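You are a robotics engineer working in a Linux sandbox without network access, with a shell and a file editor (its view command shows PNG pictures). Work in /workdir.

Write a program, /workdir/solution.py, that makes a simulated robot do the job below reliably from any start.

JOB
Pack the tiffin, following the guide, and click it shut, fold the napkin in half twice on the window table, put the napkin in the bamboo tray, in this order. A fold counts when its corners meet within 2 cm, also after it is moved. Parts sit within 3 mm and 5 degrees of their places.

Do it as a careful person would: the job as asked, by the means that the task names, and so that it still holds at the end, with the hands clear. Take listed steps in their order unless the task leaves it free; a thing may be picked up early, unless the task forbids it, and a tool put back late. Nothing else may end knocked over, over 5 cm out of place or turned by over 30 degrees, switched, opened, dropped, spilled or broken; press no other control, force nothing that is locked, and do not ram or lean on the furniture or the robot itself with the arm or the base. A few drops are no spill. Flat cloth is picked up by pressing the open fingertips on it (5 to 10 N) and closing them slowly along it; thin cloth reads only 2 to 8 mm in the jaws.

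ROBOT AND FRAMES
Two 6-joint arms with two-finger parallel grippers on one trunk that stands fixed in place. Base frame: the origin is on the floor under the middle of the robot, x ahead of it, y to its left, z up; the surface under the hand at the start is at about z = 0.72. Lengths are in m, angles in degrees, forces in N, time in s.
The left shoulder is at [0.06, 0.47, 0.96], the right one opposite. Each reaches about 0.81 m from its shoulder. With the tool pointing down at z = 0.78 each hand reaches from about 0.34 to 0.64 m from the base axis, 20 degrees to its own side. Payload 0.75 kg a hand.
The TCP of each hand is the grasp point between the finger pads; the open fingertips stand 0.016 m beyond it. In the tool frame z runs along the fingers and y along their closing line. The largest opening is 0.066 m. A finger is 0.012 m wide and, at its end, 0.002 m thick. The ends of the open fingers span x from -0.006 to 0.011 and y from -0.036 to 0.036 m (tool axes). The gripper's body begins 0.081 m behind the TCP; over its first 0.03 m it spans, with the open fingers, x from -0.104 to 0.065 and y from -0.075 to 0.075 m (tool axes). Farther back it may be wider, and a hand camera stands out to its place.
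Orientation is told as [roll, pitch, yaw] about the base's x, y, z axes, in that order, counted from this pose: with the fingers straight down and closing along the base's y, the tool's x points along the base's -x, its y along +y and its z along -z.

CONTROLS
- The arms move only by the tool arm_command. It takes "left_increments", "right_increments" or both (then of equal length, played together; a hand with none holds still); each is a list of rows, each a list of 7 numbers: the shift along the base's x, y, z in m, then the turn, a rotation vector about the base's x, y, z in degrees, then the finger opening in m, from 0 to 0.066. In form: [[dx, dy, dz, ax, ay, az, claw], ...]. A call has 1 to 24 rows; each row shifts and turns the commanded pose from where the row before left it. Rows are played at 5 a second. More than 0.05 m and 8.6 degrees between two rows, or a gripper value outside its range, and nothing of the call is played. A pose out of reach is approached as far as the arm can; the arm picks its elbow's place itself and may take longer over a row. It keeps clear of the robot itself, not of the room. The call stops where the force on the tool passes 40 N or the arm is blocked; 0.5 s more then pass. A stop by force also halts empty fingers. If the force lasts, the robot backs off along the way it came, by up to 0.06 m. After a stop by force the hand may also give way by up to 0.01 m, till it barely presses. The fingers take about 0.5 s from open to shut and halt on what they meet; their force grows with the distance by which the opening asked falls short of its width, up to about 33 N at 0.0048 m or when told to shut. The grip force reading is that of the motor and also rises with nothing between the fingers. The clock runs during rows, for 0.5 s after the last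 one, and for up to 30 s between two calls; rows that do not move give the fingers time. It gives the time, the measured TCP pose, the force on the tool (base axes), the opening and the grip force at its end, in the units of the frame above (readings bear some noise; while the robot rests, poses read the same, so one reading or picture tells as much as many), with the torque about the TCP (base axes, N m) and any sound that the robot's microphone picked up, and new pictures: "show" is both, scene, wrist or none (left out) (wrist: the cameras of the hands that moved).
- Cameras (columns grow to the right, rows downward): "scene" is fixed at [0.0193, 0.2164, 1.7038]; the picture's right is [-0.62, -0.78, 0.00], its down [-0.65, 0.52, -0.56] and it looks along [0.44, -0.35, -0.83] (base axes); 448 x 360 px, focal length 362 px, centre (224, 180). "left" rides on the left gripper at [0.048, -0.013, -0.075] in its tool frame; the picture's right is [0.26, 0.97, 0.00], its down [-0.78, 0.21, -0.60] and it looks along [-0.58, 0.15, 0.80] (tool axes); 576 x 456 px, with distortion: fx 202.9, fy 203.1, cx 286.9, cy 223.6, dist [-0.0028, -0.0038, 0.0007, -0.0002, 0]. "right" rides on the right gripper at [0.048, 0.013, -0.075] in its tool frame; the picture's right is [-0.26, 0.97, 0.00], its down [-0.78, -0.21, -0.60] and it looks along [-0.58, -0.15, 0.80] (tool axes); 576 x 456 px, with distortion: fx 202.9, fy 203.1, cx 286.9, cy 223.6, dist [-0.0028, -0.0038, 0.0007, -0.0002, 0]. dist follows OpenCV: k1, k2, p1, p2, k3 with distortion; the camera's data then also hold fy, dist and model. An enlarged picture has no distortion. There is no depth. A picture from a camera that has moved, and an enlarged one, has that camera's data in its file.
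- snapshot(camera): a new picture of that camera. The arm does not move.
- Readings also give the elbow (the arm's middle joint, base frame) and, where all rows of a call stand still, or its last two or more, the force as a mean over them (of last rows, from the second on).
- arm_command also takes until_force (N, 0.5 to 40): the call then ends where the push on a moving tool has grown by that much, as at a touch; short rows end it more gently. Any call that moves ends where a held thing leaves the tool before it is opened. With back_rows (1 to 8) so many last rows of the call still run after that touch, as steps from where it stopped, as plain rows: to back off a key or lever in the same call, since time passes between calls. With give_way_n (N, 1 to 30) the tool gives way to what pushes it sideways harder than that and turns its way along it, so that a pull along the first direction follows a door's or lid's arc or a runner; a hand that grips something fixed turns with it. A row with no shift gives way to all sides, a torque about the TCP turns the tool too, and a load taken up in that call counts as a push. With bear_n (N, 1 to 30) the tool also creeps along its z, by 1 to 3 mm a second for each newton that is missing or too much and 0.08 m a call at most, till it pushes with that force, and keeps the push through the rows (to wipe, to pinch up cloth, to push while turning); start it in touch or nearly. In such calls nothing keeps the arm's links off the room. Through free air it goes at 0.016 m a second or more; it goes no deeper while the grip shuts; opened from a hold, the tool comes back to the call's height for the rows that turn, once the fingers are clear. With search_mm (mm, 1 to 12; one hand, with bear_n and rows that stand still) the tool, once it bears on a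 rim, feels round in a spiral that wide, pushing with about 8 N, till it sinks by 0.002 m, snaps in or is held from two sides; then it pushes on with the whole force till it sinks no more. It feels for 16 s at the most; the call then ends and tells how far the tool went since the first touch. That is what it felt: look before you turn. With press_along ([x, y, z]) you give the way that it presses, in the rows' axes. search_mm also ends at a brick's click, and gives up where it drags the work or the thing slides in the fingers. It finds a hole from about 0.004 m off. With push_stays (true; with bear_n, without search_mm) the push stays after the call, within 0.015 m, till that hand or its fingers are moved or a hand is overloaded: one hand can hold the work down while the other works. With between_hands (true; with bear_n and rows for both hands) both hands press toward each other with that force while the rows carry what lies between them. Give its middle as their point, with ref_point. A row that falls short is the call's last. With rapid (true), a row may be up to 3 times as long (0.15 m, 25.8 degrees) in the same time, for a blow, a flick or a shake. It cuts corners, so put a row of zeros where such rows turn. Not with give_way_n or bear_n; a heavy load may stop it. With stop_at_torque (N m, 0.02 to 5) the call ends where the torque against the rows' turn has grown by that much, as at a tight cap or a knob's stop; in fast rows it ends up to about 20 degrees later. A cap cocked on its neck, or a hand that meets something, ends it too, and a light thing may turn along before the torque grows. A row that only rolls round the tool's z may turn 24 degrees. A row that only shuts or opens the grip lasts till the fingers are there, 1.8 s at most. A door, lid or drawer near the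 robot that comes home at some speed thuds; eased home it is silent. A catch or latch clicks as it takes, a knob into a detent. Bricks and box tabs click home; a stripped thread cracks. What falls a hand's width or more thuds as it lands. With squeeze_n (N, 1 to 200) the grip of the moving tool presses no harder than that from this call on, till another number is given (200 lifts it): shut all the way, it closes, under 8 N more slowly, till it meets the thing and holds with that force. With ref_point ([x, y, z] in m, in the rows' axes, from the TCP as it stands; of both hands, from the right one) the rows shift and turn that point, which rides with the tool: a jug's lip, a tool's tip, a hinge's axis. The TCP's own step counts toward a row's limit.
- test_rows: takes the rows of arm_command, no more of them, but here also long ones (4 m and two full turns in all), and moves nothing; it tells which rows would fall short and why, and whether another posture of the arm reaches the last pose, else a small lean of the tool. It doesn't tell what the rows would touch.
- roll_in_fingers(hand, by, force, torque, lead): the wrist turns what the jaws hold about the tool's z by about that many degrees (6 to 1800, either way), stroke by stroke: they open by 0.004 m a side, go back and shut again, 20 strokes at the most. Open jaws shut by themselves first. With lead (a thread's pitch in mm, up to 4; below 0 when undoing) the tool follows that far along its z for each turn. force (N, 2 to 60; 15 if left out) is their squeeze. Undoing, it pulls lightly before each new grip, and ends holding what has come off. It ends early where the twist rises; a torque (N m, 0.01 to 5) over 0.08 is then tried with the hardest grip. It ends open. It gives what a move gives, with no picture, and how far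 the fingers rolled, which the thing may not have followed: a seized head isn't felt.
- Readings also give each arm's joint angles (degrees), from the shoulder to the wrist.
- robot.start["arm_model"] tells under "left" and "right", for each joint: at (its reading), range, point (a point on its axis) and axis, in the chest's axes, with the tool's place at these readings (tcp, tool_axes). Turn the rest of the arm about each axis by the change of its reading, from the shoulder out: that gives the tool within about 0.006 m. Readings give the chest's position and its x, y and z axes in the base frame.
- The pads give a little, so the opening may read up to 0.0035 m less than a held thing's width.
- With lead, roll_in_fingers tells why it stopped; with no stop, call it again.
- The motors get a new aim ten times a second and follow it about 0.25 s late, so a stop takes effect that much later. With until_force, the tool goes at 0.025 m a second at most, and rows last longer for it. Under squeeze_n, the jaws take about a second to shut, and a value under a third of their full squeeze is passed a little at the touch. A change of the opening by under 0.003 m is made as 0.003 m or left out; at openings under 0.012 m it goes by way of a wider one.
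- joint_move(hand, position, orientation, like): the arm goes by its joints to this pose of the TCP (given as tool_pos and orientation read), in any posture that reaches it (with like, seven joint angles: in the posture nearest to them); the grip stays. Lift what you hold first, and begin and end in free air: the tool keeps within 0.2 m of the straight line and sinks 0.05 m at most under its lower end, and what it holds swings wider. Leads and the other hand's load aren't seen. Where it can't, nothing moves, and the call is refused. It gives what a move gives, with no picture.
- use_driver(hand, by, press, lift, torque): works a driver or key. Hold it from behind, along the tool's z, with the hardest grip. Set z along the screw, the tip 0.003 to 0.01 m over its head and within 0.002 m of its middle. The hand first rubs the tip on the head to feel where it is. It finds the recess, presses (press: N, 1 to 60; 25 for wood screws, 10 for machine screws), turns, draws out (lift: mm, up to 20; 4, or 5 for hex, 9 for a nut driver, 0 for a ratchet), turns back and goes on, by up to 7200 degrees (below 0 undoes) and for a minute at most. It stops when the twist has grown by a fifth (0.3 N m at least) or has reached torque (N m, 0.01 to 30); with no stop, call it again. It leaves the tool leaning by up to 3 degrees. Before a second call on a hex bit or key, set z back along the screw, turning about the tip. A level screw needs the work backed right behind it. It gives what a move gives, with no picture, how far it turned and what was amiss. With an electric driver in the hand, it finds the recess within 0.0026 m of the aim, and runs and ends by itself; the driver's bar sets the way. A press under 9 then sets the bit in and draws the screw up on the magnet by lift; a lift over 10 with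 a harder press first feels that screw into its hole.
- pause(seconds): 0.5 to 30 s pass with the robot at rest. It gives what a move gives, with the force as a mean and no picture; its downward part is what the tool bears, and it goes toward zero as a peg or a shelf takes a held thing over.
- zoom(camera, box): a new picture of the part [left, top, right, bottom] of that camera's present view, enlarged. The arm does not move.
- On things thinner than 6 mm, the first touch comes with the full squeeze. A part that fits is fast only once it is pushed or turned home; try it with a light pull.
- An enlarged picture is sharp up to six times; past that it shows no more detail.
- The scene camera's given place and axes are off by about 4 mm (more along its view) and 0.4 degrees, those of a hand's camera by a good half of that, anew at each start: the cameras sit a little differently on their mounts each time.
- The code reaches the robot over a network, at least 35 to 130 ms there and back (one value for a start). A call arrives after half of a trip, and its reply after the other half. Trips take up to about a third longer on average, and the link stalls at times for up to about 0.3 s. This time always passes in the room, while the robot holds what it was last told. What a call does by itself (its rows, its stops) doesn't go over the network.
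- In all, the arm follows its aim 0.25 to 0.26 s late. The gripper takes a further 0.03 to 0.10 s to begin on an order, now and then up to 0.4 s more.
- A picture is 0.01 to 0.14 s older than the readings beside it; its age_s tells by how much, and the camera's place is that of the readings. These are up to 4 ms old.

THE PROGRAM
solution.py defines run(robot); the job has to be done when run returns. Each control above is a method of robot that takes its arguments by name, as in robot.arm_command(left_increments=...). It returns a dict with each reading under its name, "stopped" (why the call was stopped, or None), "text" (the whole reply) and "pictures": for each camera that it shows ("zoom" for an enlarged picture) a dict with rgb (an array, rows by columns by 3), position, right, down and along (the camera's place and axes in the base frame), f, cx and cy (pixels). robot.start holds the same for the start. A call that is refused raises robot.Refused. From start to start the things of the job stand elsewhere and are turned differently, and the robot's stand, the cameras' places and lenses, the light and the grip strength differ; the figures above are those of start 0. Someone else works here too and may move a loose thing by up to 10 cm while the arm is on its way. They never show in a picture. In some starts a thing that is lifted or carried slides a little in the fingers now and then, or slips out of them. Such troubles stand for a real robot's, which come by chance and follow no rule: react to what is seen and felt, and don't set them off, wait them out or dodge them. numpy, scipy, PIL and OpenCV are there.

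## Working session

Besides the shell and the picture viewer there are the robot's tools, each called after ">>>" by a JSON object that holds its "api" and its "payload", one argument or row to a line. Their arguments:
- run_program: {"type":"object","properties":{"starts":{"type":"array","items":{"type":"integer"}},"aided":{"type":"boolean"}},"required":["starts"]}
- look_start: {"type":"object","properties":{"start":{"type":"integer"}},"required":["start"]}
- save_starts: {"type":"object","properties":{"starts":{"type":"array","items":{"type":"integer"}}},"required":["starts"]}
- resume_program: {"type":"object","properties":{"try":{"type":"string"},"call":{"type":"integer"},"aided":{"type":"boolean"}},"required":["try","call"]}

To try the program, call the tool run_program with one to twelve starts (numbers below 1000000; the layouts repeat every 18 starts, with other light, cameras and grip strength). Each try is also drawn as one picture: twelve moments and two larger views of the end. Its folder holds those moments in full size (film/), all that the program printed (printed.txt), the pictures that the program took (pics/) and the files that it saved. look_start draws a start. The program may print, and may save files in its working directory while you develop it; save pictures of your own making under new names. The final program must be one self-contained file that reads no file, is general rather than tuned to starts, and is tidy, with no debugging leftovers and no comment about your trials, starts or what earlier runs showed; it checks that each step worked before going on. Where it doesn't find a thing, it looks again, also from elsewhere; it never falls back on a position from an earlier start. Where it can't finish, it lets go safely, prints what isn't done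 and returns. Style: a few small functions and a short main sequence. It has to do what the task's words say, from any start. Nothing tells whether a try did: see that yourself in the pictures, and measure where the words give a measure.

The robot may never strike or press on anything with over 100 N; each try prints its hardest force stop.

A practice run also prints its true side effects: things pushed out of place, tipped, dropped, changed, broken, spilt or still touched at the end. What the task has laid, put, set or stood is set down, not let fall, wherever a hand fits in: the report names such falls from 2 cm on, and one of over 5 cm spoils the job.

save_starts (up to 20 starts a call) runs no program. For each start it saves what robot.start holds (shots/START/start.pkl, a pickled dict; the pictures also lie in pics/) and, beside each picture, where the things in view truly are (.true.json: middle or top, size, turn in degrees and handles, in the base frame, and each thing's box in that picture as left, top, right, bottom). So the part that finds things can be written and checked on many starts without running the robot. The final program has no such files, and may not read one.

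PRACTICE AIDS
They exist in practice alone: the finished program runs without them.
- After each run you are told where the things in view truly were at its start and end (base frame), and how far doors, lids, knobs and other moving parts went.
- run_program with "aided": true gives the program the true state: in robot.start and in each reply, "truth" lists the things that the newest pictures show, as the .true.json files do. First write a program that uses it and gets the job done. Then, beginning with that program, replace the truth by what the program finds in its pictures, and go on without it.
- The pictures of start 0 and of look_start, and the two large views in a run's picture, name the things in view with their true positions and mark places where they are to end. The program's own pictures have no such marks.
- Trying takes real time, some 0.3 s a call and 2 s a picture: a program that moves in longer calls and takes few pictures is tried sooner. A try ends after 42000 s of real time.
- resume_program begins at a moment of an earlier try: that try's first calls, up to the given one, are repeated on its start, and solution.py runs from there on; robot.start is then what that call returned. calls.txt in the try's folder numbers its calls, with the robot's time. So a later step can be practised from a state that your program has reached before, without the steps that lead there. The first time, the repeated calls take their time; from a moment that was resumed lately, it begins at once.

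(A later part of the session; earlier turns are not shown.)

>>> {"api": "run_program", "payload": {
  "starts": [207,53,56,213],
  "aided": true
}}

```text
start 207: the program ran to its end; ended at 696 s after 630 calls; force stops 0; side effects: none; picture: runs/176_start207/film.png
truly, at the start (base frame, m): yellow rice tin middle [0.588, -0.419, 0.752], turned 166.0 degrees; roti roll middle [0.339, -0.383, 0.739], turned 4.0 degrees; roti roll middle [0.42, -0.393, 0.739], turned -10.0 degrees; roti roll middle [0.466, -0.408, 0.739], turned 0.0 degrees; laddoo sweet middle [0.704, -0.14, 0.736], turned 84.0 degrees; laddoo sweet middle [0.553, -0.273, 0.747], turned -90.0 degrees; laddoo sweet middle [0.622, -0.199, 0.747], turned -90.0 degrees; laddoo sweet middle [0.64, -0.269, 0.747], turned -55.0 degrees; red tiffin tin middle [0.385, -0.544, 0.752], turned -90.0 degrees; green tiffin tin middle [0.47, -0.671, 0.755], turned -90.0 degrees; tiffin lid middle [0.57, -0.559, 0.744], turned -90.0 degrees; napkin middle [0.445, 0.154, 0.72], its own corners [[0.348, 0.318, 0.721], [0.282, 0.067, 0.721], [0.536, -0.003, 0.721], [0.601, 0.249, 0.722]], 100% lying open; window table top [0.655, -0.4, 0.72], turned -90.0 degrees; tray top [0.419, -0.235, 0.733], turned -90.0 degrees; bamboo tray middle [0.419, -0.235, 0.739], turned -90.0 degrees; blue board middle [0.486, -0.433, 0.724], turned -90.0 degrees
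truly, at the end (base frame, m): yellow rice tin middle [0.591, -0.419, 0.752], turned 165.0 degrees; roti roll middle [0.591, -0.397, 0.783], turned -91.0 degrees; roti roll middle [0.589, -0.443, 0.783], turned -91.0 degrees; laddoo sweet middle [0.572, -0.438, 0.829], turned -35.0 degrees; laddoo sweet middle [0.612, -0.439, 0.831], turned -144.0 degrees; laddoo sweet middle [0.613, -0.4, 0.831], turned -69.0 degrees; red tiffin tin middle [0.591, -0.419, 0.792], turned -91.0 degrees; green tiffin tin middle [0.591, -0.419, 0.835], turned -88.0 degrees; tiffin lid middle [0.591, -0.419, 0.871], turned -91.0 degrees; napkin middle [0.445, 0.154, 0.72], its own corners [[0.348, 0.318, 0.721], [0.282, 0.067, 0.721], [0.536, -0.003, 0.721], [0.601, 0.249, 0.722]], 100% lying open; window table top [0.655, -0.4, 0.72], turned -90.0 degrees; tray top [0.42, -0.235, 0.733], turned -90.0 degrees; bamboo tray middle [0.42, -0.235, 0.739], turned -90.0 degrees; blue board middle [0.486, -0.433, 0.724], turned -90.0 degrees
ro[1,0]=[2,0] ro[3,3]=[1,3] S[-1,0]=[-2,0] S[1,-1]=[0,-1] ro[-1,0]=[0,-1] la[1,0]=[2,-1] la[1,-1]=[1,-2] la[1,-1]=[3,-1] lala[1,1]=[1,0] held 0[2,-1]1[1,-2]2[3,-1]3[1,0] over 0[2,-1]1[2,-2]2[4,-1]3[1,0] down 0[2,-1]2[3,-1]3[0,0] 
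 t=693 [1.2, 2.2, 1.0] [1.6, 1.6, 2.5, 2.1]

start 53: the program ran to its end; ended at 718 s after 651 calls; force stops 0; side effects: none; picture: runs/176_start53/film.png
truly, at the start (base frame, m): yellow rice tin middle [0.53, -0.465, 0.752], turned -90.0 degrees; roti roll middle [0.294, -0.465, 0.739], turned 0.0 degrees; roti roll middle [0.354, -0.465, 0.739], turned 0.0 degrees; roti roll middle [0.414, -0.465, 0.739], turned 0.0 degrees; laddoo sweet middle [0.501, -0.255, 0.747], turned -90.0 degrees; laddoo sweet middle [0.497, -0.363, 0.747], turned 170.0 degrees; laddoo sweet middle [0.578, -0.21, 0.747], turned 98.0 degrees; laddoo sweet middle [0.572, -0.277, 0.747], turned 101.0 degrees; red tiffin tin middle [0.335, -0.602, 0.752], turned -90.0 degrees; green tiffin tin middle [0.42, -0.728, 0.755], turned -90.0 degrees; tiffin lid middle [0.52, -0.615, 0.744], turned -90.0 degrees; napkin middle [0.355, 0.082, 0.72], its own corners [[0.226, 0.223, 0.721], [0.214, -0.037, 0.721], [0.477, -0.052, 0.721], [0.488, 0.207, 0.722]], 100% lying open; window table top [0.605, -0.45, 0.72], turned -90.0 degrees; tray top [0.367, -0.292, 0.733], turned -90.0 degrees; bamboo tray middle [0.367, -0.292, 0.739], turned -90.0 degrees; blue board middle [0.435, -0.49, 0.724], turned -90.0 degrees
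truly, at the end (base frame, m): yellow rice tin middle [0.539, -0.473, 0.752], turned -100.0 degrees; roti roll middle [0.539, -0.498, 0.783], turned -92.0 degrees; roti roll middle [0.539, -0.475, 0.783], turned -93.0 degrees; laddoo sweet middle [0.521, -0.451, 0.831], turned 31.0 degrees; red tiffin tin middle [0.539, -0.473, 0.792], turned -97.0 degrees; green tiffin tin middle [0.539, -0.473, 0.835], turned -88.0 degrees; tiffin lid middle [0.539, -0.473, 0.871], turned -90.0 degrees; napkin middle [0.355, 0.082, 0.72], its own corners [[0.226, 0.223, 0.721], [0.214, -0.037, 0.721], [0.477, -0.052, 0.721], [0.488, 0.207, 0.722]], 100% lying open; tray top [0.367, -0.292, 0.733], turned -90.0 degrees; bamboo tray middle [0.367, -0.292, 0.739], turned -90.0 degrees; blue board middle [0.435, -0.49, 0.724], turned -90.0 degrees
ro[1,0]=[0,1] ro[3,-1]=[2,-1] S[-3,7]=[-3,8] S[0,-1]=[-1,-1] S[-1,-2]=[-1,-2] ro[0,0]=[0,-2] la[0,2]=[-1,1] S[-1,-1]=[-1,-1] la[0,0]=[-1,-1] la[0,-3]=[1,-3] S[-2,-1]=[0,-2] S[0,-1]=[0,-1] la[2,2]=[0,2] S[2,1]=[0,1] held 0[0,-1]1[-1,0]2[-2,-1]3[0,1] over 0[0,-1]1[-1,0]3[0,1] down 1[2,2]3[3,4] open 1[2,2] press 1[1,2] 
 t=714 [1.0, 3.9, 2.0] [0.7, 0.7, 1.6, 2.5]

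start 56: the program ran to its end; ended at 567 s after 523 calls; force stops 0; side effects: none; picture: runs/176_start56/film.png
truly, at the start (base frame, m): yellow rice tin middle [0.575, -0.418, 0.752], turned -91.0 degrees; roti roll middle [0.344, -0.376, 0.739], turned 93.0 degrees; roti roll middle [0.358, -0.438, 0.739], turned -47.0 degrees; roti roll middle [0.462, -0.429, 0.739], turned -76.0 degrees; laddoo sweet middle [0.642, -0.199, 0.747], turned -9.0 degrees; laddoo sweet middle [0.55, -0.282, 0.747], turned -91.0 degrees; laddoo sweet middle [0.647, -0.094, 0.736], turned -139.0 degrees; laddoo sweet middle [0.645, -0.27, 0.747], turned 7.0 degrees; red tiffin tin middle [0.377, -0.55, 0.752], turned -91.0 degrees; green tiffin tin middle [0.459, -0.678, 0.755], turned -91.0 degrees; tiffin lid middle [0.561, -0.568, 0.744], turned -91.0 degrees; napkin middle [0.445, 0.134, 0.72], its own corners [[0.276, 0.224, 0.721], [0.351, -0.025, 0.721], [0.604, 0.047, 0.721], [0.529, 0.296, 0.722]], 100% lying open; tray top [0.417, -0.241, 0.733], turned -91.0 degrees; bamboo tray middle [0.417, -0.241, 0.739], turned -91.0 degrees; blue board middle [0.48, -0.441, 0.724], turned -91.0 degrees
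truly, at the end (base frame, m): yellow rice tin middle [0.578, -0.414, 0.752], turned -91.0 degrees; roti roll middle [0.577, -0.389, 0.783], turned 88.0 degrees; roti roll middle [0.575, -0.435, 0.783], turned -93.0 degrees; roti roll middle [0.576, -0.412, 0.783], turned -92.0 degrees; laddoo sweet middle [0.558, -0.434, 0.829], turned 59.0 degrees; red tiffin tin middle [0.578, -0.414, 0.792], turned -90.0 degrees; green tiffin tin middle [0.578, -0.414, 0.835], turned -89.0 degrees; tiffin lid middle [0.578, -0.414, 0.871], turned -91.0 degrees; napkin middle [0.445, 0.134, 0.72], its own corners [[0.276, 0.224, 0.721], [0.351, -0.025, 0.721], [0.604, 0.047, 0.721], [0.529, 0.296, 0.722]], 100% lying open; tray top [0.417, -0.241, 0.733], turned -91.0 degrees; bamboo tray middle [0.417, -0.241, 0.739], turned -91.0 degrees; blue board middle [0.48, -0.441, 0.724], turned -91.0 degrees
ro[0,1]=[-1,1] ro[-1,-1]=[-2,-2] ro[0,0]=[-1,0] la[1,1]=[0,1] la[0,-1]=[-1,-1] la[1,-1]=[0,-1] lala[1,-1]=[0,-1] held 0[0,0]1[-1,-1]2[0,-1]3[0,-1] over 1[-1,-1]3[0,-1] down 3[0,-1] 
 t=564 [0.9, 2.4, 1.0] [1.2, 0.2, 0.9, 1.2]

start 213: the program ran to its end; ended at 733 s after 651 calls; force stops 0; side effects: none; picture: runs/176_start213/film.png
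truly, at the start (base frame, m): yellow rice tin middle [0.58, -0.415, 0.752], turned -90.0 degrees; roti roll middle [0.344, -0.415, 0.739], turned 0.0 degrees; roti roll middle [0.404, -0.443, 0.739], turned 84.0 degrees; roti roll middle [0.464, -0.415, 0.739], turned 0.0 degrees; laddoo sweet middle [0.631, -0.101, 0.737], turned -37.0 degrees; laddoo sweet middle [0.551, -0.28, 0.747], turned -90.0 degrees; laddoo sweet middle [0.547, -0.199, 0.747], turned -94.0 degrees; laddoo sweet middle [0.606, -0.213, 0.747], turned -109.0 degrees; red tiffin tin middle [0.385, -0.552, 0.752], turned -90.0 degrees; green tiffin tin middle [0.47, -0.678, 0.755], turned -90.0 degrees; tiffin lid middle [0.57, -0.565, 0.744], turned -90.0 degrees; napkin middle [0.506, 0.154, 0.72], its own corners [[0.379, 0.297, 0.721], [0.364, 0.037, 0.721], [0.626, 0.018, 0.721], [0.641, 0.277, 0.722]], 100% lying open; tray top [0.41, -0.215, 0.733], turned 88.0 degrees; bamboo tray middle [0.41, -0.215, 0.739], turned 88.0 degrees; blue board middle [0.485, -0.44, 0.724], turned -90.0 degrees
truly, at the end (base frame, m): yellow rice tin middle [0.587, -0.399, 0.752], turned -86.0 degrees; roti roll middle [0.587, -0.375, 0.783], turned -89.0 degrees; laddoo sweet middle [0.569, -0.421, 0.83], turned 158.0 degrees; laddoo sweet middle [0.605, -0.416, 0.831], turned -87.0 degrees; red tiffin tin middle [0.587, -0.399, 0.792], turned -85.0 degrees; green tiffin tin middle [0.587, -0.399, 0.835], turned -90.0 degrees; tiffin lid middle [0.587, -0.399, 0.871], turned -90.0 degrees; napkin middle [0.506, 0.154, 0.72], its own corners [[0.379, 0.297, 0.721], [0.364, 0.037, 0.721], [0.626, 0.018, 0.721], [0.641, 0.277, 0.722]], 100% lying open; tray top [0.41, -0.215, 0.733], turned 88.0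 degrees; bamboo tray middle [0.41, -0.215, 0.739], turned 88.0 degrees; blue board middle [0.485, -0.44, 0.724], turned -90.0 degrees
ro[2,2]=[2,1] S[-1,-9]=[-1,-9] S[0,1]=[0,0] ro[0,-1]=[0,-1] ro[-1,0]=[-1,2] la[0,1]=[0,1] la[1,-2]=[1,-2] S[1,2]=[0,3] la[0,1]=[1,2] S[1,1]=[0,1] lala[1,-1]=[1,-1] held 0[0,0]1[0,1]2[1,2]3[1,-1] over 0[0,0]3[1,-1] down 0[-1,3]3[1,-2] 
 t=730 [1.3, 0.8, 2.2] [2.1, 0.7, 0.7, 1.6]
```

```bash
cd /workdir; cat runs/162_*/printed.txt runs/171_*/printed.txt | grep -o '\(re\|gr\|li\) \(<[^>]*> \)*\[[-0-9,]*\]' | sed 's/<.*> //' | sort | awk '{a[$1]=a[$1] $2} END{for(k in a) print k,a[k]}'; cat > an68.py <<'E'
exec(open('off.py').read())
def DEBUG(*a): pass
folder='runs/176_start213'; bench,V=final_bench(folder); _,W=final_views(folder,slice(7,40),A=bench.arm)
k=[i for i,v in enumerate(W) if abs(v.from_tool(TIP)[2]-.87)<.004 and gap(v.from_tool(TIP),[.585,-.41])<.03]
ims=[]; t=Thing('red tin',[.583,-.413,.815]); r=None
for v in W[k[0]:k[0]+14]:
    if gap(v.from_tool(TIP),t.pos)>.06: continue
    t=Thing('red tin',t.pos).fit([v],reach=.012); t.fit_rim(v); out=[]
    for reach in(.003,.008):
        f=Thing('roti',t.pos+[.002,.025,-.033]).fit([v],reach=reach); out+=[((f.pos-t.pos)[:2]*1e3).round(1),round(f.support,2)]
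    print(v.tag[:3],(v.from_tool(TIP)*1e3).round(),(t.pos[:2]*1e3).round(1),*out)
    if f.support>.2: im=draw(v,f.pos+f.outline(v)[0]@f.rot.T,r=1)[0:300,130:450]; cv2.putText(im:=im.copy(),v.tag[:3],(3,14),0,.5,(255,0,0),2); ims.append(im)
cv2.imwrite('a.png',np.hstack(ims[:4])[...,::-1])
E
python3 an68.py
```

```text
li [-1,0][-1,0][-20,-198][0,-1][0,-1][0,-1][0,0][0,0][0,0][0,0][0,0][0,0][0,0][0,1][1,-1][1,-1][1,-1][1,-2][1,0][1,0][1,1]
re [-147,-108][-2,1][0,0][0,0][0,0][0,1][0,1][0,2][1,-3][1,0][1,0][1,0][1,1][1,2][1,2][1,3][2,-1][2,0][2,1][2,1][2,1][5,2]
gr [-1,0][-1,1][-3,0][0,-1][0,-1][0,0][0,0][0,0][0,0][0,0][0,1][1,-1][1,0][1,0][1,0][1,1][1,1][1,1][2,0][2,1]
071 [ 585. -414.  869.] [ 581.6 -412.1] [ 2. 25.] 0.0 [ 2. 25.] 0.0
086 [ 586. -410.  873.] [ 581.7 -411.7] [ 2. 25.] 0.0 [ 2. 25.] 0.0
111 [ 580. -411.  871.] [ 582.5 -411.8] [ 2. 25.] 0.0 [ 8.8 29.8] 0.05
131 [ 587. -412.  873.] [ 582.3 -411.6] [ 1.9 25.2] 0.96 [ 1.9 25.2] 0.96
139 [ 584. -391.  858.] [ 582.  -409.4] [ 2.4 23.1] 0.93 [ 2.4 23.1] 0.93
143 [ 583. -387.  806.] [ 581.  -410.5] [ 4.  23.9] 0.83 [ 4.3 23.9] 0.88
173 [ 587. -412.  872.] [ 585.1 -403.3] [-1.3 14.3] 0.63 [-1.3 14.1] 1.0
178 [ 584. -393.  856.] [ 584.7 -401.1] [-0.4 28. ] 0.06 [-3.2 34. ] 0.16
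185 [ 584. -388.  807.] [ 584.1 -402. ] [ 0.8 24.6] 0.03 [ 1.6 22.7] 0.14
210 [ 588. -403.  872.] [ 585.9 -400.9] [-0.5 23.9] 0.96 [-0.5 23.9] 0.96
```

View /workdir/a.png

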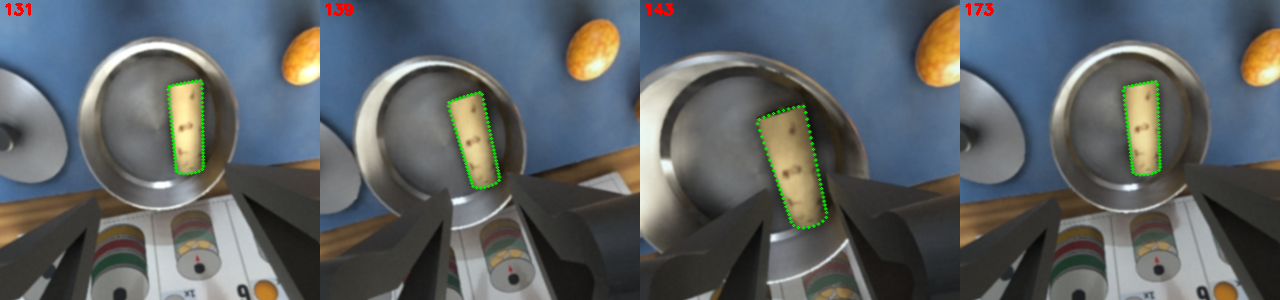

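```bash
cd /workdir && ls src && cat src/60_tiffin.py && cat final.sh build.sh
```

```text
10_head.py
20_arm.py
30_view.py
40_calib.py
50_things.py
55_survey.py
60_tiffin.py
70_napkin.py
90_main.py


# ---------------------------------------------------------------- handling

# wall: how far from its middle a thing is pinched; level: the fingertips' height over its origin;
# widths: what the jaws read on it; squeeze: the force to hold it with; lean: the best lean of the hand;
# tilt: how far the hand may differ from that if the thing is to stand level at its goal;
# play: how far it may sit from where it was taken, in tool axes (three shifts and three turns).
Grip = namedtuple("Grip", "wall level openings widths squeeze lean tilt play")
TIN_GRIP = Grip(0.0545, -0.024, (0.024, 0.014), (0.001, 0.008), 200, 0, 1, (0.01, 0.002, 0.002, 0.02, 0.02, 0.02))
GRIPS = {
    "red tin": TIN_GRIP, "green tin": TIN_GRIP,
    "lid": Grip(0, 0.009, (0.045,), (0.014, 0.030), 200, 0, 1, (0.01, 0.001, 0.002, 0.01, 0.03, 0.01)),
    "roti": Grip(0, -0.001, (0.038, 0.030), (0.014, 0.027), 8, 0, 0.25, (0.01, 0.001, 0.0003, 0.002, 0.005, 0.01)),
    "laddoo": Grip(0, -0.002, (0.054, 0.043), (0.028, 0.040), 8, 0.26, 0.15, (0.01, 0.0005, 0.002, 0.01, 0.01, 0.01)),
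}


def hand_points(opening):
    """Points on the fingers, the gripper's body and the cameras in tool axes, and the room that each needs."""
    fingers = [(0.004 + x * (0.006 + 0.3 * up), side * (opening / 2 + y * (0.002 + 0.3 * up)), 0.016 - up)
               for up in np.arange(0, 0.08, 0.006) for x in (-1, 0, 1) for y in (0, 1) for side in (-1, 1)]
    body = [(x, y, z) for x in np.linspace(-0.104, 0.065, 9) for y in np.linspace(-0.075, 0.075, 7) for z in (-0.081, -0.11)]
    body += [(x, y, z) for x, z in ((0.065, -0.07), (0.035, -0.06), (-0.16, -0.13)) for y in (-0.02, 0.01, 0.04)]
    return np.array(fingers + body), np.r_[np.zeros(len(fingers)), np.full(len(body), 0.005)]


def room(bench, thing, pose, opening):
    """The least gap between the hand at a pose and all but this thing."""
    points, needs = hand_points(opening)
    points = pose[0] + points @ pose[1].T
    gaps = [other.distance(points) for other in bench.things if other is not thing and gap(other.pos, pose[0]) < 0.3]
    local, own = [(p - at(bench.board, TABLE_Z)) @ turn(bench.board[2] * UP) for p in (points, thing.pos)]
    foot = max(0.195, own[0] + 0.03)                                  # the guide leans back behind the board
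    gaps += [0.87 * (foot + 0.55 * local[:, 2] - local[:, 0]), local[:, 2]]
    return (np.min(gaps, 0) - needs).min()


def away(rot):
    """The way by which a hand comes and goes: along its fingers, but steeper if they lean far."""
    return unit(UP - rot[2, 1] * rot[:, 1] - rot[:, 2])


def feasible(bench, thing, pose, opening):
    """Whether the hand can come to a pose, touching nothing but with the very fingertips."""
    way = [(pose[0] + back * away(pose[1]), pose[1]) for back in (0, 0.02, 0.05, 0.09)]
    return (all(room(bench, thing, step, opening) > least for step, least in zip(way, (-0.004, 0, 0, 0)))
            and all(bench.arm.posture(*step, 0.02) is not None for step in way))


def inner_pose(food, point, yaw, tin):
    """The hand's orientation at a point in a tin: it leans clear of the wall."""
    outward, share = bearing(point - tin.pos), min(1.0, gap(point, tin.pos) / 0.022)
    if food.kind == "roti":
        return hand_pose(wrap(yaw, np.pi), 0.07 * share, outward)
    return hand_pose(outward, GRIPS[food.kind].lean * share, outward)


def inner_grasp(bench, food, tin):
    """The pose and opening to pinch a piece in a tin, with the fingers farthest from the wall and the other pieces."""
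    opening, outward = GRIPS[food.kind].openings[-1], bearing(food.pos - tin.pos)
    if food.kind == "roti":
        return *tip_pose(food.pos, inner_pose(food, food.pos, food.yaw, tin)), opening

    def clearance(pose):
        points = pose[0] + hand_points(opening)[0] @ pose[1].T
        wall = RIM_LINE - max(gap(point, tin.pos) for point in points if point[2] < tin.pos[2] + 0.004)
        return min([wall] + [np.linalg.norm(points - other.pos, axis=1).min() - LADDOO_RADIUS for other in bench.contents(tin) if other is not food])

    poses = [tip_pose(food.pos + 0.002 * heading(yaw) + 0.001 * UP, hand_pose(yaw, lean, outward))
             for yaw in outward + np.linspace(-0.4, 0.4, 17) for lean in np.linspace(0.02, 0.34, 5)]
    return *max(poses, key=clearance), opening


def plan_grasp(bench, thing, goal=None):
    """The best pose and opening to take a thing, or None; with a goal, such that it can be set down level there."""
    arm, grip, plans = bench.arm, GRIPS[thing.kind], []
    for tin in bench.things:
        if tin.kind.endswith("tin") and thing in bench.contents(tin):
            return inner_grasp(bench, thing, tin)
    yaws = thing.yaw + np.arange(0, 2 * np.pi, np.pi if thing.kind == "roti" else np.pi / 10)
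    for yaw, wall, lean in product(yaws, {grip.wall, -grip.wall}, np.arange(0, 0.95, 0.1)):
        tip = thing.pos + wall * heading(yaw + np.pi / 2) + grip.level * UP
        for side in (0,) if not lean else np.arange(4) * np.pi / 2 if thing.small and lean < 0.45 else (0, np.pi):
            pose, tilt = tip_pose(tip, hand_pose(yaw, lean, yaw + side)), gap(lean * heading(side), (grip.lean, 0))
            twist = abs(wrap(yaw - bearing(tip - arm.shoulder))) + 0.5 * abs(wrap(yaw - bearing(-arm.rot[:, 0])))
            plans += [(min(room(bench, thing, pose, opening), 0.006) + 0.15 * opening - 0.012 * tilt - 0.0006 * twist, pose, opening)
                      for opening in grip.openings if goal is None or tilt < grip.tilt]
    for _, (pos, rot), opening in sorted(plans, key=lambda plan: -plan[0]):
        arrives = goal is None or thing.small or arm.posture(pos + goal - thing.pos + 0.03 * UP, rot, 0.06) is not None
        if arrives and feasible(bench, thing, (pos, rot), opening):
            return pos, rot, opening
    return None


def travel(bench, pos, rot):
    """Go up, across above everything, and down to a pose."""
    arm, height = bench.arm, max(thing.pos[2] + thing.shape.top for thing in bench.things) + 0.055
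    if gap(arm.pos, pos) > 0.04 or np.linalg.norm(turn_between(arm.rot, rot)) > 0.3:
        if arm.tip[2] < height - 0.015:
            arm.move(*arm.reaching(at(arm.tip, height), arm.rot))
        arm.move(*arm.reaching(at(pos + rot @ TIP, max(height, (pos + rot @ TIP)[2])), rot))
    arm.move(*arm.nearest(pos, rot), within=0.002)


def look_down(bench, point, height, turned=0.0):
    """A view from the hand's camera, set right above a point."""
    arm, yaw = bench.arm, bearing(point - bench.arm.shoulder) + turned
    spot = arm.shoulder + limited(at(point + 0.005 * heading(yaw) - arm.shoulder, 0), 0.62)
    arm.opening = OPEN
    travel(bench, *arm.reaching(at(spot, height), hand_pose(yaw)))
    return look(arm)


def recover(bench, thing):
    """Look for a thing from above: round where it was, and then all over the board."""
    height = max(other.pos[2] + other.shape.top for other in bench.things) + 0.1
    views = [look_down(bench, thing.pos, height, turned) for turned in (0, 1.2)]
    sighting = bench.seek(thing, views, 0.2)
    if not sighting:
        sighting = bench.seek(thing, views + survey_board(bench.arm, bench.board), 0.5)
    if not sighting:
        raise Trouble(f"the {thing.kind} is not to be found")
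    bench.update(thing, sighting)


def inspect(bench, tin, newest=None):
    """Look straight down on a tin and see where it stands; given the piece last laid in it, also where all of them lie."""
    view = look_down(bench, tin.pos, tin.pos[2] + 0.055)
    for thing in [tin] + (bench.contents(tin) if newest else []):
        if not bench.confirm(thing, view) and thing in (tin, newest):
            recover(bench, thing)
    tin.fit_rim(view)
    DEBUG("inspect", (tin, *bench.contents(tin)))


class Hold:
    """A thing in the fingers, and where it sits in them."""

    def __init__(self, arm, thing):
        self.arm, self.thing, self.grip = arm, thing, GRIPS[thing.kind]
        self.pos, self.rot = (thing.pos - arm.pos) @ arm.rot, arm.rot.T @ thing.rot
        self.pos[1], self.upright = np.sign(self.pos[1]) * self.grip.wall, arm.rot

    def firm(self):
        return self.grip.widths[0] < self.arm.width < self.grip.widths[1]

    def check(self):
        if not self.firm():
            raise Mishap(f"the {self.thing.kind} is not in the fingers")

    def measure(self):
        """Look where it sits now; give the view, with the thing blotted out."""
        self.check()
        view = look(self.arm)
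        seen = Thing(self.thing.kind, view.from_tool(self.pos))
        seen.rot = view.tool @ self.rot
        if seen.fit([view], np.array(self.grip.play), view.tool).support > 0.2:
            self.pos[::2] = ((seen.pos - view.tcp) @ view.tool)[::2]          # across, the jaws hold it in place
        DEBUG("held", self, seen)
        view.hide(np.vstack([seen.points(), seen.points() - (not seen.small) * seen.shape.height * UP]), 4)
        return view

    def pose(self, goal, rot):
        """The hand's pose, turned so, that brings the thing's foot to where it stands at goal."""
        return goal - rot @ self.pos + limited(self.thing.shape.height * at(rot @ self.rot @ UP, 0), 0.003), rot


def take(bench, thing, pos, rot, opening, lift=0.04):
    """Go to a thing, see that it is still there, and lift it; tell whether it was."""
    arm, grip = bench.arm, GRIPS[thing.kind]
    arm.opening = opening
    for rise in (0.05, 0.0):
        planned, yaw = thing.pos, thing.yaw
        travel(bench, pos + (rise + thing.shape.top - grip.level + 0.012) * away(rot), rot)
        if not bench.confirm(thing, look(arm)):
            recover(bench, thing)
            return False
        spin = (thing.kind == "roti") * wrap(thing.yaw - yaw, np.pi)
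        if gap(thing.pos, planned) > 0.008 or abs(spin) > 0.15:
            return False
        pos, rot = thing.pos + turn(spin * UP) @ (pos - planned), turn(spin * UP) @ rot
    arm.move(pos + 0.012 * away(rot), rot, step=0.012, within=0.0015)
    arm.move(pos, rot, step=0.006, within=0.0012)
    arm.grip(0.0, squeeze_n=grip.squeeze)
    bench.hold = Hold(arm, thing)
    DEBUG("gripped", bench.hold, pos)
    arm.move(*arm.nearest(pos + lift * away(rot), rot), step=0.012)
    bench.hold.check()
    return True


def set_down(bench, goal, rot, clear, opening, drop=-0.002, shifts=()):
    """Lower the held thing from so far above its goal, by way of some shifts; open the fingers and draw them out."""
    arm, hold = bench.arm, bench.hold
    pos, rot = hold.pose(goal, rot)
    arm.move(pos + clear * UP, rot, step=0.012, within=0.001)
    DEBUG("over", hold, goal)
    arm.move(pos + max(drop, min(clear, 0.003)) * UP, rot, step=0.005, within=0.0008)
    if shifts:
        arm.follow([(pos + shift, rot) for shift in shifts])
    if drop < min(clear, 0.003):
        arm.move(pos + drop * UP, rot, step=0.003)
    hold.check()
    DEBUG("down", hold, pos)
    bench.hold, hold.thing.pos, hold.thing.rot = None, goal, turn(bearing(rot @ hold.rot[:, 0]) * UP)
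    arm.grip(opening, 3)
    DEBUG("open", hold, pos)
    rises = (0.003, 0.006, 0.01, 0.015, 0.022, 0.032, 0.045, 0.06)
    arm.follow([arm.nearest(pos + drop * UP + rise * away(rot), rot) for rise in rises])


def free_spots(bench, thing):
    """Places on the board in easy reach: first the near ones with room all round."""
    xs, ys = (np.linspace(-half, half, int(half / 0.01)) for half in BOARD_HALF - thing.shape.radius - 0.03)
    grid = on_board(bench.board, np.array([(x, y, BOARD_Z) for x in xs for y in ys]))
    spots = np.array([spot for spot in grid if 0.33 < gap(spot, bench.arm.shoulder) < (0.61 if thing.small else 0.53)])
    others = [other for other in bench.things if other is not thing and other not in bench.contents(thing)]
    roomy = np.minimum(np.min([other.distance(spots) for other in others], 0), thing.shape.radius + 0.07)
    return spots[np.argsort(0.05 * np.linalg.norm(spots - thing.pos, axis=1) - roomy)], others


def put_aside(bench):
    """Set the held thing down on a free part of the board, so that it stands level."""
    hold, shoulder = bench.hold, bench.arm.shoulder
    for spot, spin in product(free_spots(bench, hold.thing)[0], (0, 0.8, -0.8)):
        goal = spot + hold.thing.shape.height * UP
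        rot = turn(hold.thing.small * wrap(spin + bearing(goal - shoulder) - bearing(hold.thing.pos - shoulder)) * UP) @ hold.upright
        if feasible(bench, hold.thing, hold.pose(goal, rot), hold.grip.openings[0]):
            travel(bench, *hold.pose(goal + 0.03 * UP, rot))
            return set_down(bench, goal, rot, 0.012, hold.grip.openings[0])
    raise Trouble(f"there is no room to put down the {hold.thing.kind}")


def drag_stack(bench, tin, thing):
    """Pinch the top tin's rim and draw the stack away from a thing."""
    arm, (spots, others) = bench.arm, free_spots(bench, tin)
    for spot in spots:
        way = at(tin.pos, BOARD_Z) + np.linspace(0.1, 1, 10)[:, None] * at(spot - tin.pos, 0)
        if gap(spot, tin.pos) < 0.14 and gap(spot, thing.pos) > gap(tin.pos, thing.pos) + 0.03 and min(other.distance(way).min() for other in others) > TIN_RADIUS:
            break
    else:
        raise Trouble("there is no room to move the tiffin to")
    shift, arm.opening = at(spot - tin.pos, 0), 0.024
    pos, rot = tip_pose(tin.pos + 0.055 * unit(shift) - 0.012 * UP, hand_pose(wrap(bearing(shift) + np.pi / 2, np.pi)))
    travel(bench, pos + 0.025 * UP, rot)
    arm.move(pos, rot, step=0.008, within=0.002)
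    arm.grip(0.0, squeeze_n=200)
    arm.move(pos + shift, rot, step=0.005)
    arm.grip(0.024, 2)
    arm.move(arm.pos + 0.05 * UP, step=0.01)
    bench.update(tin, Thing(tin.kind, tin.pos + shift))
    inspect(bench, tin)


def fetch(bench, thing, goal, stack):
    """Get a thing into the fingers; where it is hard to get at, look again, and move it or the stack."""
    sure = False
    for _ in range(8):
        if bench.hold:
            return bench.hold
        if plan := plan_grasp(bench, thing, goal):
            take(bench, thing, *plan)
        elif not sure:
            recover(bench, thing)
        elif plan := plan_grasp(bench, thing):
            if take(bench, thing, *plan):
                put_aside(bench)
        elif stack.kind != "yellow tin" and gap(stack.pos, thing.pos) < 0.25:
            drag_stack(bench, stack, thing)
        else:
            break
        sure = not plan
    raise Mishap(f"the {thing.kind} cannot be taken")


def regain(bench):
    """After a mishap: go up, and if the held thing has got away, look for it."""
    arm, hold = bench.arm, bench.hold
    arm.grip(arm.opening, 2)
    below = arm.pos + arm.rot @ hold.pos if hold else None
    arm.move(*arm.reaching(arm.tip - 0.04 * arm.rot[:, 2], arm.rot))
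    if hold and not hold.firm():
        bench.hold, thing = None, hold.thing
        thing.pos = at(below, BOARD_Z + thing.shape.height)
        recover(bench, thing)


def persist(step, bench, thing, *where):
    """Repeat a step till it is seen to have worked."""
    for _ in range(14):
        try:
            if step(bench, thing, *where):
                return
        except Mishap as mishap:
            print(f"{thing.kind}: {mishap}; trying again")
            regain(bench)
    raise Trouble(f"the {thing.kind} is not in its place")


# ---------------------------------------------------------------- the tiffin

# Per piece: its place in the tin, in the board's axes, and how high over its middle the fingertips have to stay.
ROTI_SLOTS = [(0, 0.0232, -0.004), (0, -0.0232, -0.004), (0, 0, 0.011)]
LADDOO_SLOTS = [(0.0195 * x, 0.0195 * y, 0.002) for x, y in ((1, -1), (-1, 1), (1, 1), (-1, -1))]
LEEWAY = (0.002, 0.0025, 0.003, 0.012)         # how far off a piece is left lying, by how often it has been slid
# How a tin feels for its seat; the lid, which would tip and jam on a wide round, only gets a nudge.
NUDGE = [*ring(0.0015, 0.002, 8), 0]
SPIRAL = [*NUDGE[:-1], *ring(0.003, 0, 10), 0]


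def seat(tier, base):
    """Where a tin or the lid sits on the tin below it."""
    return base.pos + (tier.shape.height - NESTING) * UP


def press_home(bench, tier):
    """Press on the middle of a tin's floor, or on the lid's knob; tell whether it is heard to catch."""
    arm, outward = bench.arm, unit(at(tier.pos - bench.arm.shoulder, 0))
    level = tier.pos[2] + (tier.shape.top if tier.kind == "lid" else FLOOR - tier.shape.height)
    down = -UP - 0.25 * outward                 # the soft arm would slide outward under a push straight down
    arm.opening = 0.008
    pos, rot = arm.reaching(at(tier.pos, level), hand_pose(bearing(outward)))
    travel(bench, pos + 0.006 * UP, rot)
    for force in (8, 16, 23, 30):
        reply = play({arm: [[0] * 6 + [arm.opening]] * 7}, bear_n=force, press_along=list(unit(down)))
        DEBUG("press", force, pos)
        if "heard: snap" in reply["text"]:
            break
    for _ in range(6):
        if arm.pos[2] < pos[2] + 0.02:
            play({arm: [[*(-0.008 * down), 0, 0, 0, arm.opening]] * 4})
    return "heard: snap" in reply["text"]


def still_there(bench, tin):
    """With a thing in the fingers, look whether a tin stands where it did."""
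    sighting = Thing(tin.kind, tin.pos).fit([bench.hold.measure()], reach=0.004)
    DEBUG("confirm", tin, sighting)
    return sighting.support > 0.21 and gap(sighting.pos, tin.pos) < 0.006


def stack(bench, tier, base):
    """Set a tin or the lid on the top tin and press it home; one that lies askew there is taken off first."""
    askew = not bench.hold and gap(tier.pos, base.pos) < 0.05
    hold = fetch(bench, tier, seat(tier, base), base)
    rot = hand_pose(bearing(base.pos - bench.arm.shoulder))
    aside = rot @ ([0.02, -0.14, 0.06] if hold.pos[1] >= 0 else [0, 0.12, 0.06])     # from here the base is in sight
    travel(bench, *bench.arm.reaching(hold.pose(seat(tier, base) - aside, rot)[0] + rot @ TIP, rot))
    if askew or not still_there(bench, base):
        put_aside(bench)
        inspect(bench, base)
        return False
    bench.arm.move(*hold.pose(seat(tier, base) + 0.035 * UP, hold.upright))
    hold.measure()
    set_down(bench, seat(tier, base), hold.upright, 0.012, hold.grip.openings[-1], shifts=NUDGE if tier.kind == "lid" else SPIRAL)
    inspect(bench, tier)
    if gap(tier.pos, base.pos) > 0.02 or not press_home(bench, tier):
        return False
    bench.things = [thing for thing in bench.things if thing is tier or gap(thing.pos, tier.pos) > 0.05]
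    return True


def place(bench, food, tin, slot, spread=1.0):
    """Where a piece belongs in a tin, or a little farther out."""
    return tin.pos + turn(bench.board[2] * UP) @ at(spread * np.array(slot), food.shape.height + FLOOR - tin.shape.height)


def pack(bench, food, tin, slot):
    """Lay a roti or a laddoo at its place in a tin."""
    hold = fetch(bench, food, tin.pos, tin)
    goal = place(bench, food, tin, slot, 1.025)
    rot = inner_pose(food, goal, bench.board[2], tin)
    travel(bench, *hold.pose(tin.pos + 0.055 * UP, rot))
    if not still_there(bench, tin):
        put_aside(bench)
        inspect(bench, tin)
        return False
    drop = np.clip(slot[2] + TIP[2] - hold.pos[2], 0, 0.015)
    set_down(bench, goal, rot, food.shape.height + food.shape.top, hold.grip.openings[-1], drop)
    inspect(bench, tin, food)
    return gap(food.pos, place(bench, food, tin, slot)) < LEEWAY[-1]


def arrange(bench, tin, slots):
    """Tell whether the pieces in a tin lie at their places; if not, slide the worst one there."""
    shifts = {food: at(place(bench, food, tin, slot) - food.pos, 0) for food, slot in slots.items()}
    spins = {food: (food.kind == "roti") * wrap(bench.board[2] - food.yaw, np.pi) for food in slots}
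    misses = {food: max(np.linalg.norm(shifts[food]), 0.04 * abs(spins[food])) for food in slots}
    astray = [food for food in slots if misses[food] > LEEWAY[min(food.tries, len(LEEWAY) - 1)]]
    if not astray:
        return True
    food = max(astray, key=misses.get)
    if misses[food] > LEEWAY[-1]:
        pack(bench, food, tin, slots[food])
        return False
    food.tries += 1
    if bench.hold or take(bench, food, *inner_grasp(bench, food, tin), lift=0):
        set_down(bench, food.pos + shifts[food], turn(spins[food] * UP) @ bench.hold.upright, 0, GRIPS[food.kind].openings[-1], 0)
    inspect(bench, tin, food)
    return False


def next_food(bench, kind, tin):
    """The nearest loose piece that is easy to take."""
    loose = sorted(set(bench.all(kind)) - set(bench.contents(tin)), key=lambda food: gap(food.pos, bench.arm.shoulder))
    return next((food for food in loose if plan_grasp(bench, food, tin.pos)), loose[0])


def pack_tiffin(bench):
    """Follow the guide: the red tin, three rotis, the green tin, four laddoos, the lid."""
    (yellow,), (red,), (green,), (lid,) = map(bench.all, ("yellow tin", "red tin", "green tin", "lid"))
    inspect(bench, yellow)
    for tin, base, kind, slots in ((red, yellow, "roti", ROTI_SLOTS), (green, red, "laddoo", LADDOO_SLOTS)):
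        persist(stack, bench, tin, base)
        inspect(bench, tin)
        packed = {}
        for slot in slots:
            packed[food := next_food(bench, kind, tin)] = slot
            persist(pack, bench, food, tin, slot)
            if any(slot[:2]):                                         # the middle roti leaves no room for a finger
                persist(arrange, bench, tin, packed)
    persist(stack, bench, lid, green)
#!/bin/bash
cd /workdir; cat src/[1-9]*.py | grep -v '^ *DEBUG(' > solution.py; python3 -m py_compile solution.py; python3 -m pyflakes solution.py 2>/dev/null; grep -c DEBUG solution.py; wc -l solution.py
#!/bin/bash
# usage: build.sh [tail]   (default: src/90_main.py)
cd /workdir; cat src/[1-8]*.py > lib.py; cat lib.py ${1:-src/90_main.py} > solution.py; python3 -m py_compile solution.py
```

```bash
cd /workdir && wc -l src/*
```

```text
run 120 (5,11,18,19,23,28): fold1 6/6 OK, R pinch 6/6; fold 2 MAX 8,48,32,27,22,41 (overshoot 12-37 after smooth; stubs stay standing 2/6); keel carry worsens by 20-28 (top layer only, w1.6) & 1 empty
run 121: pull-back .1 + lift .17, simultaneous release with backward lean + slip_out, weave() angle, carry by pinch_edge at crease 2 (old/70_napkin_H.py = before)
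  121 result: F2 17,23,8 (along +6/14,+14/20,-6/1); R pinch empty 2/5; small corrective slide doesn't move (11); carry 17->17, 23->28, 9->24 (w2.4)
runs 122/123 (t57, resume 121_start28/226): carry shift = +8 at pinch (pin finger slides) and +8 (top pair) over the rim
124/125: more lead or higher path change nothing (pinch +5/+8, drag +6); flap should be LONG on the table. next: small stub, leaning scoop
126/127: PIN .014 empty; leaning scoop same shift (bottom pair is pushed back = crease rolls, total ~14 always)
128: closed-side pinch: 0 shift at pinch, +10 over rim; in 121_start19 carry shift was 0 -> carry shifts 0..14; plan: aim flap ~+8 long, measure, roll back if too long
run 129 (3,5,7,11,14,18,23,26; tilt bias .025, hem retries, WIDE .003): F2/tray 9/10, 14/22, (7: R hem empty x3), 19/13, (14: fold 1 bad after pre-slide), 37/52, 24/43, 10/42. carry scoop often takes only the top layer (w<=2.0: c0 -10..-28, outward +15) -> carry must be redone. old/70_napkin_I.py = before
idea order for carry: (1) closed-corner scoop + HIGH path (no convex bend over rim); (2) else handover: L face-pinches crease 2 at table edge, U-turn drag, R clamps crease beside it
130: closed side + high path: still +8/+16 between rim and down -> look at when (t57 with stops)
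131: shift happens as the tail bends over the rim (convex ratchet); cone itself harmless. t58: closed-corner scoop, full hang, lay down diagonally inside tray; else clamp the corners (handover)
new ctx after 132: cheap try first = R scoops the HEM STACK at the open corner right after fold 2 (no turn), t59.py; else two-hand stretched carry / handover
137 (t59, resume 135_start3/258): hem-stack scoop depth .025 takes only the top pair
138: deeper hem-stack scoop jams. -> HANDOVER: turn +69 (open side to +y), reuse overhang/pinch_corner, hang, R face-pinches hem stack ~50mm from corner, drags over -y rim toward +y, lean .7 (old/70_napkin_J.py = before)
139: 33mm overhang of 4 layers droops -> jam; keep 20
140: handover itself works; L stub 17 missed the top layer -> overhang 30, wide-open pinch from below
   83 src/10_head.py
  201 src/20_arm.py
  133 src/30_view.py
  118 src/40_calib.py
  224 src/50_things.py
   81 src/55_survey.py
  423 src/60_tiffin.py
  616 src/70_napkin.py
   22 src/90_main.py
 1901 total
```

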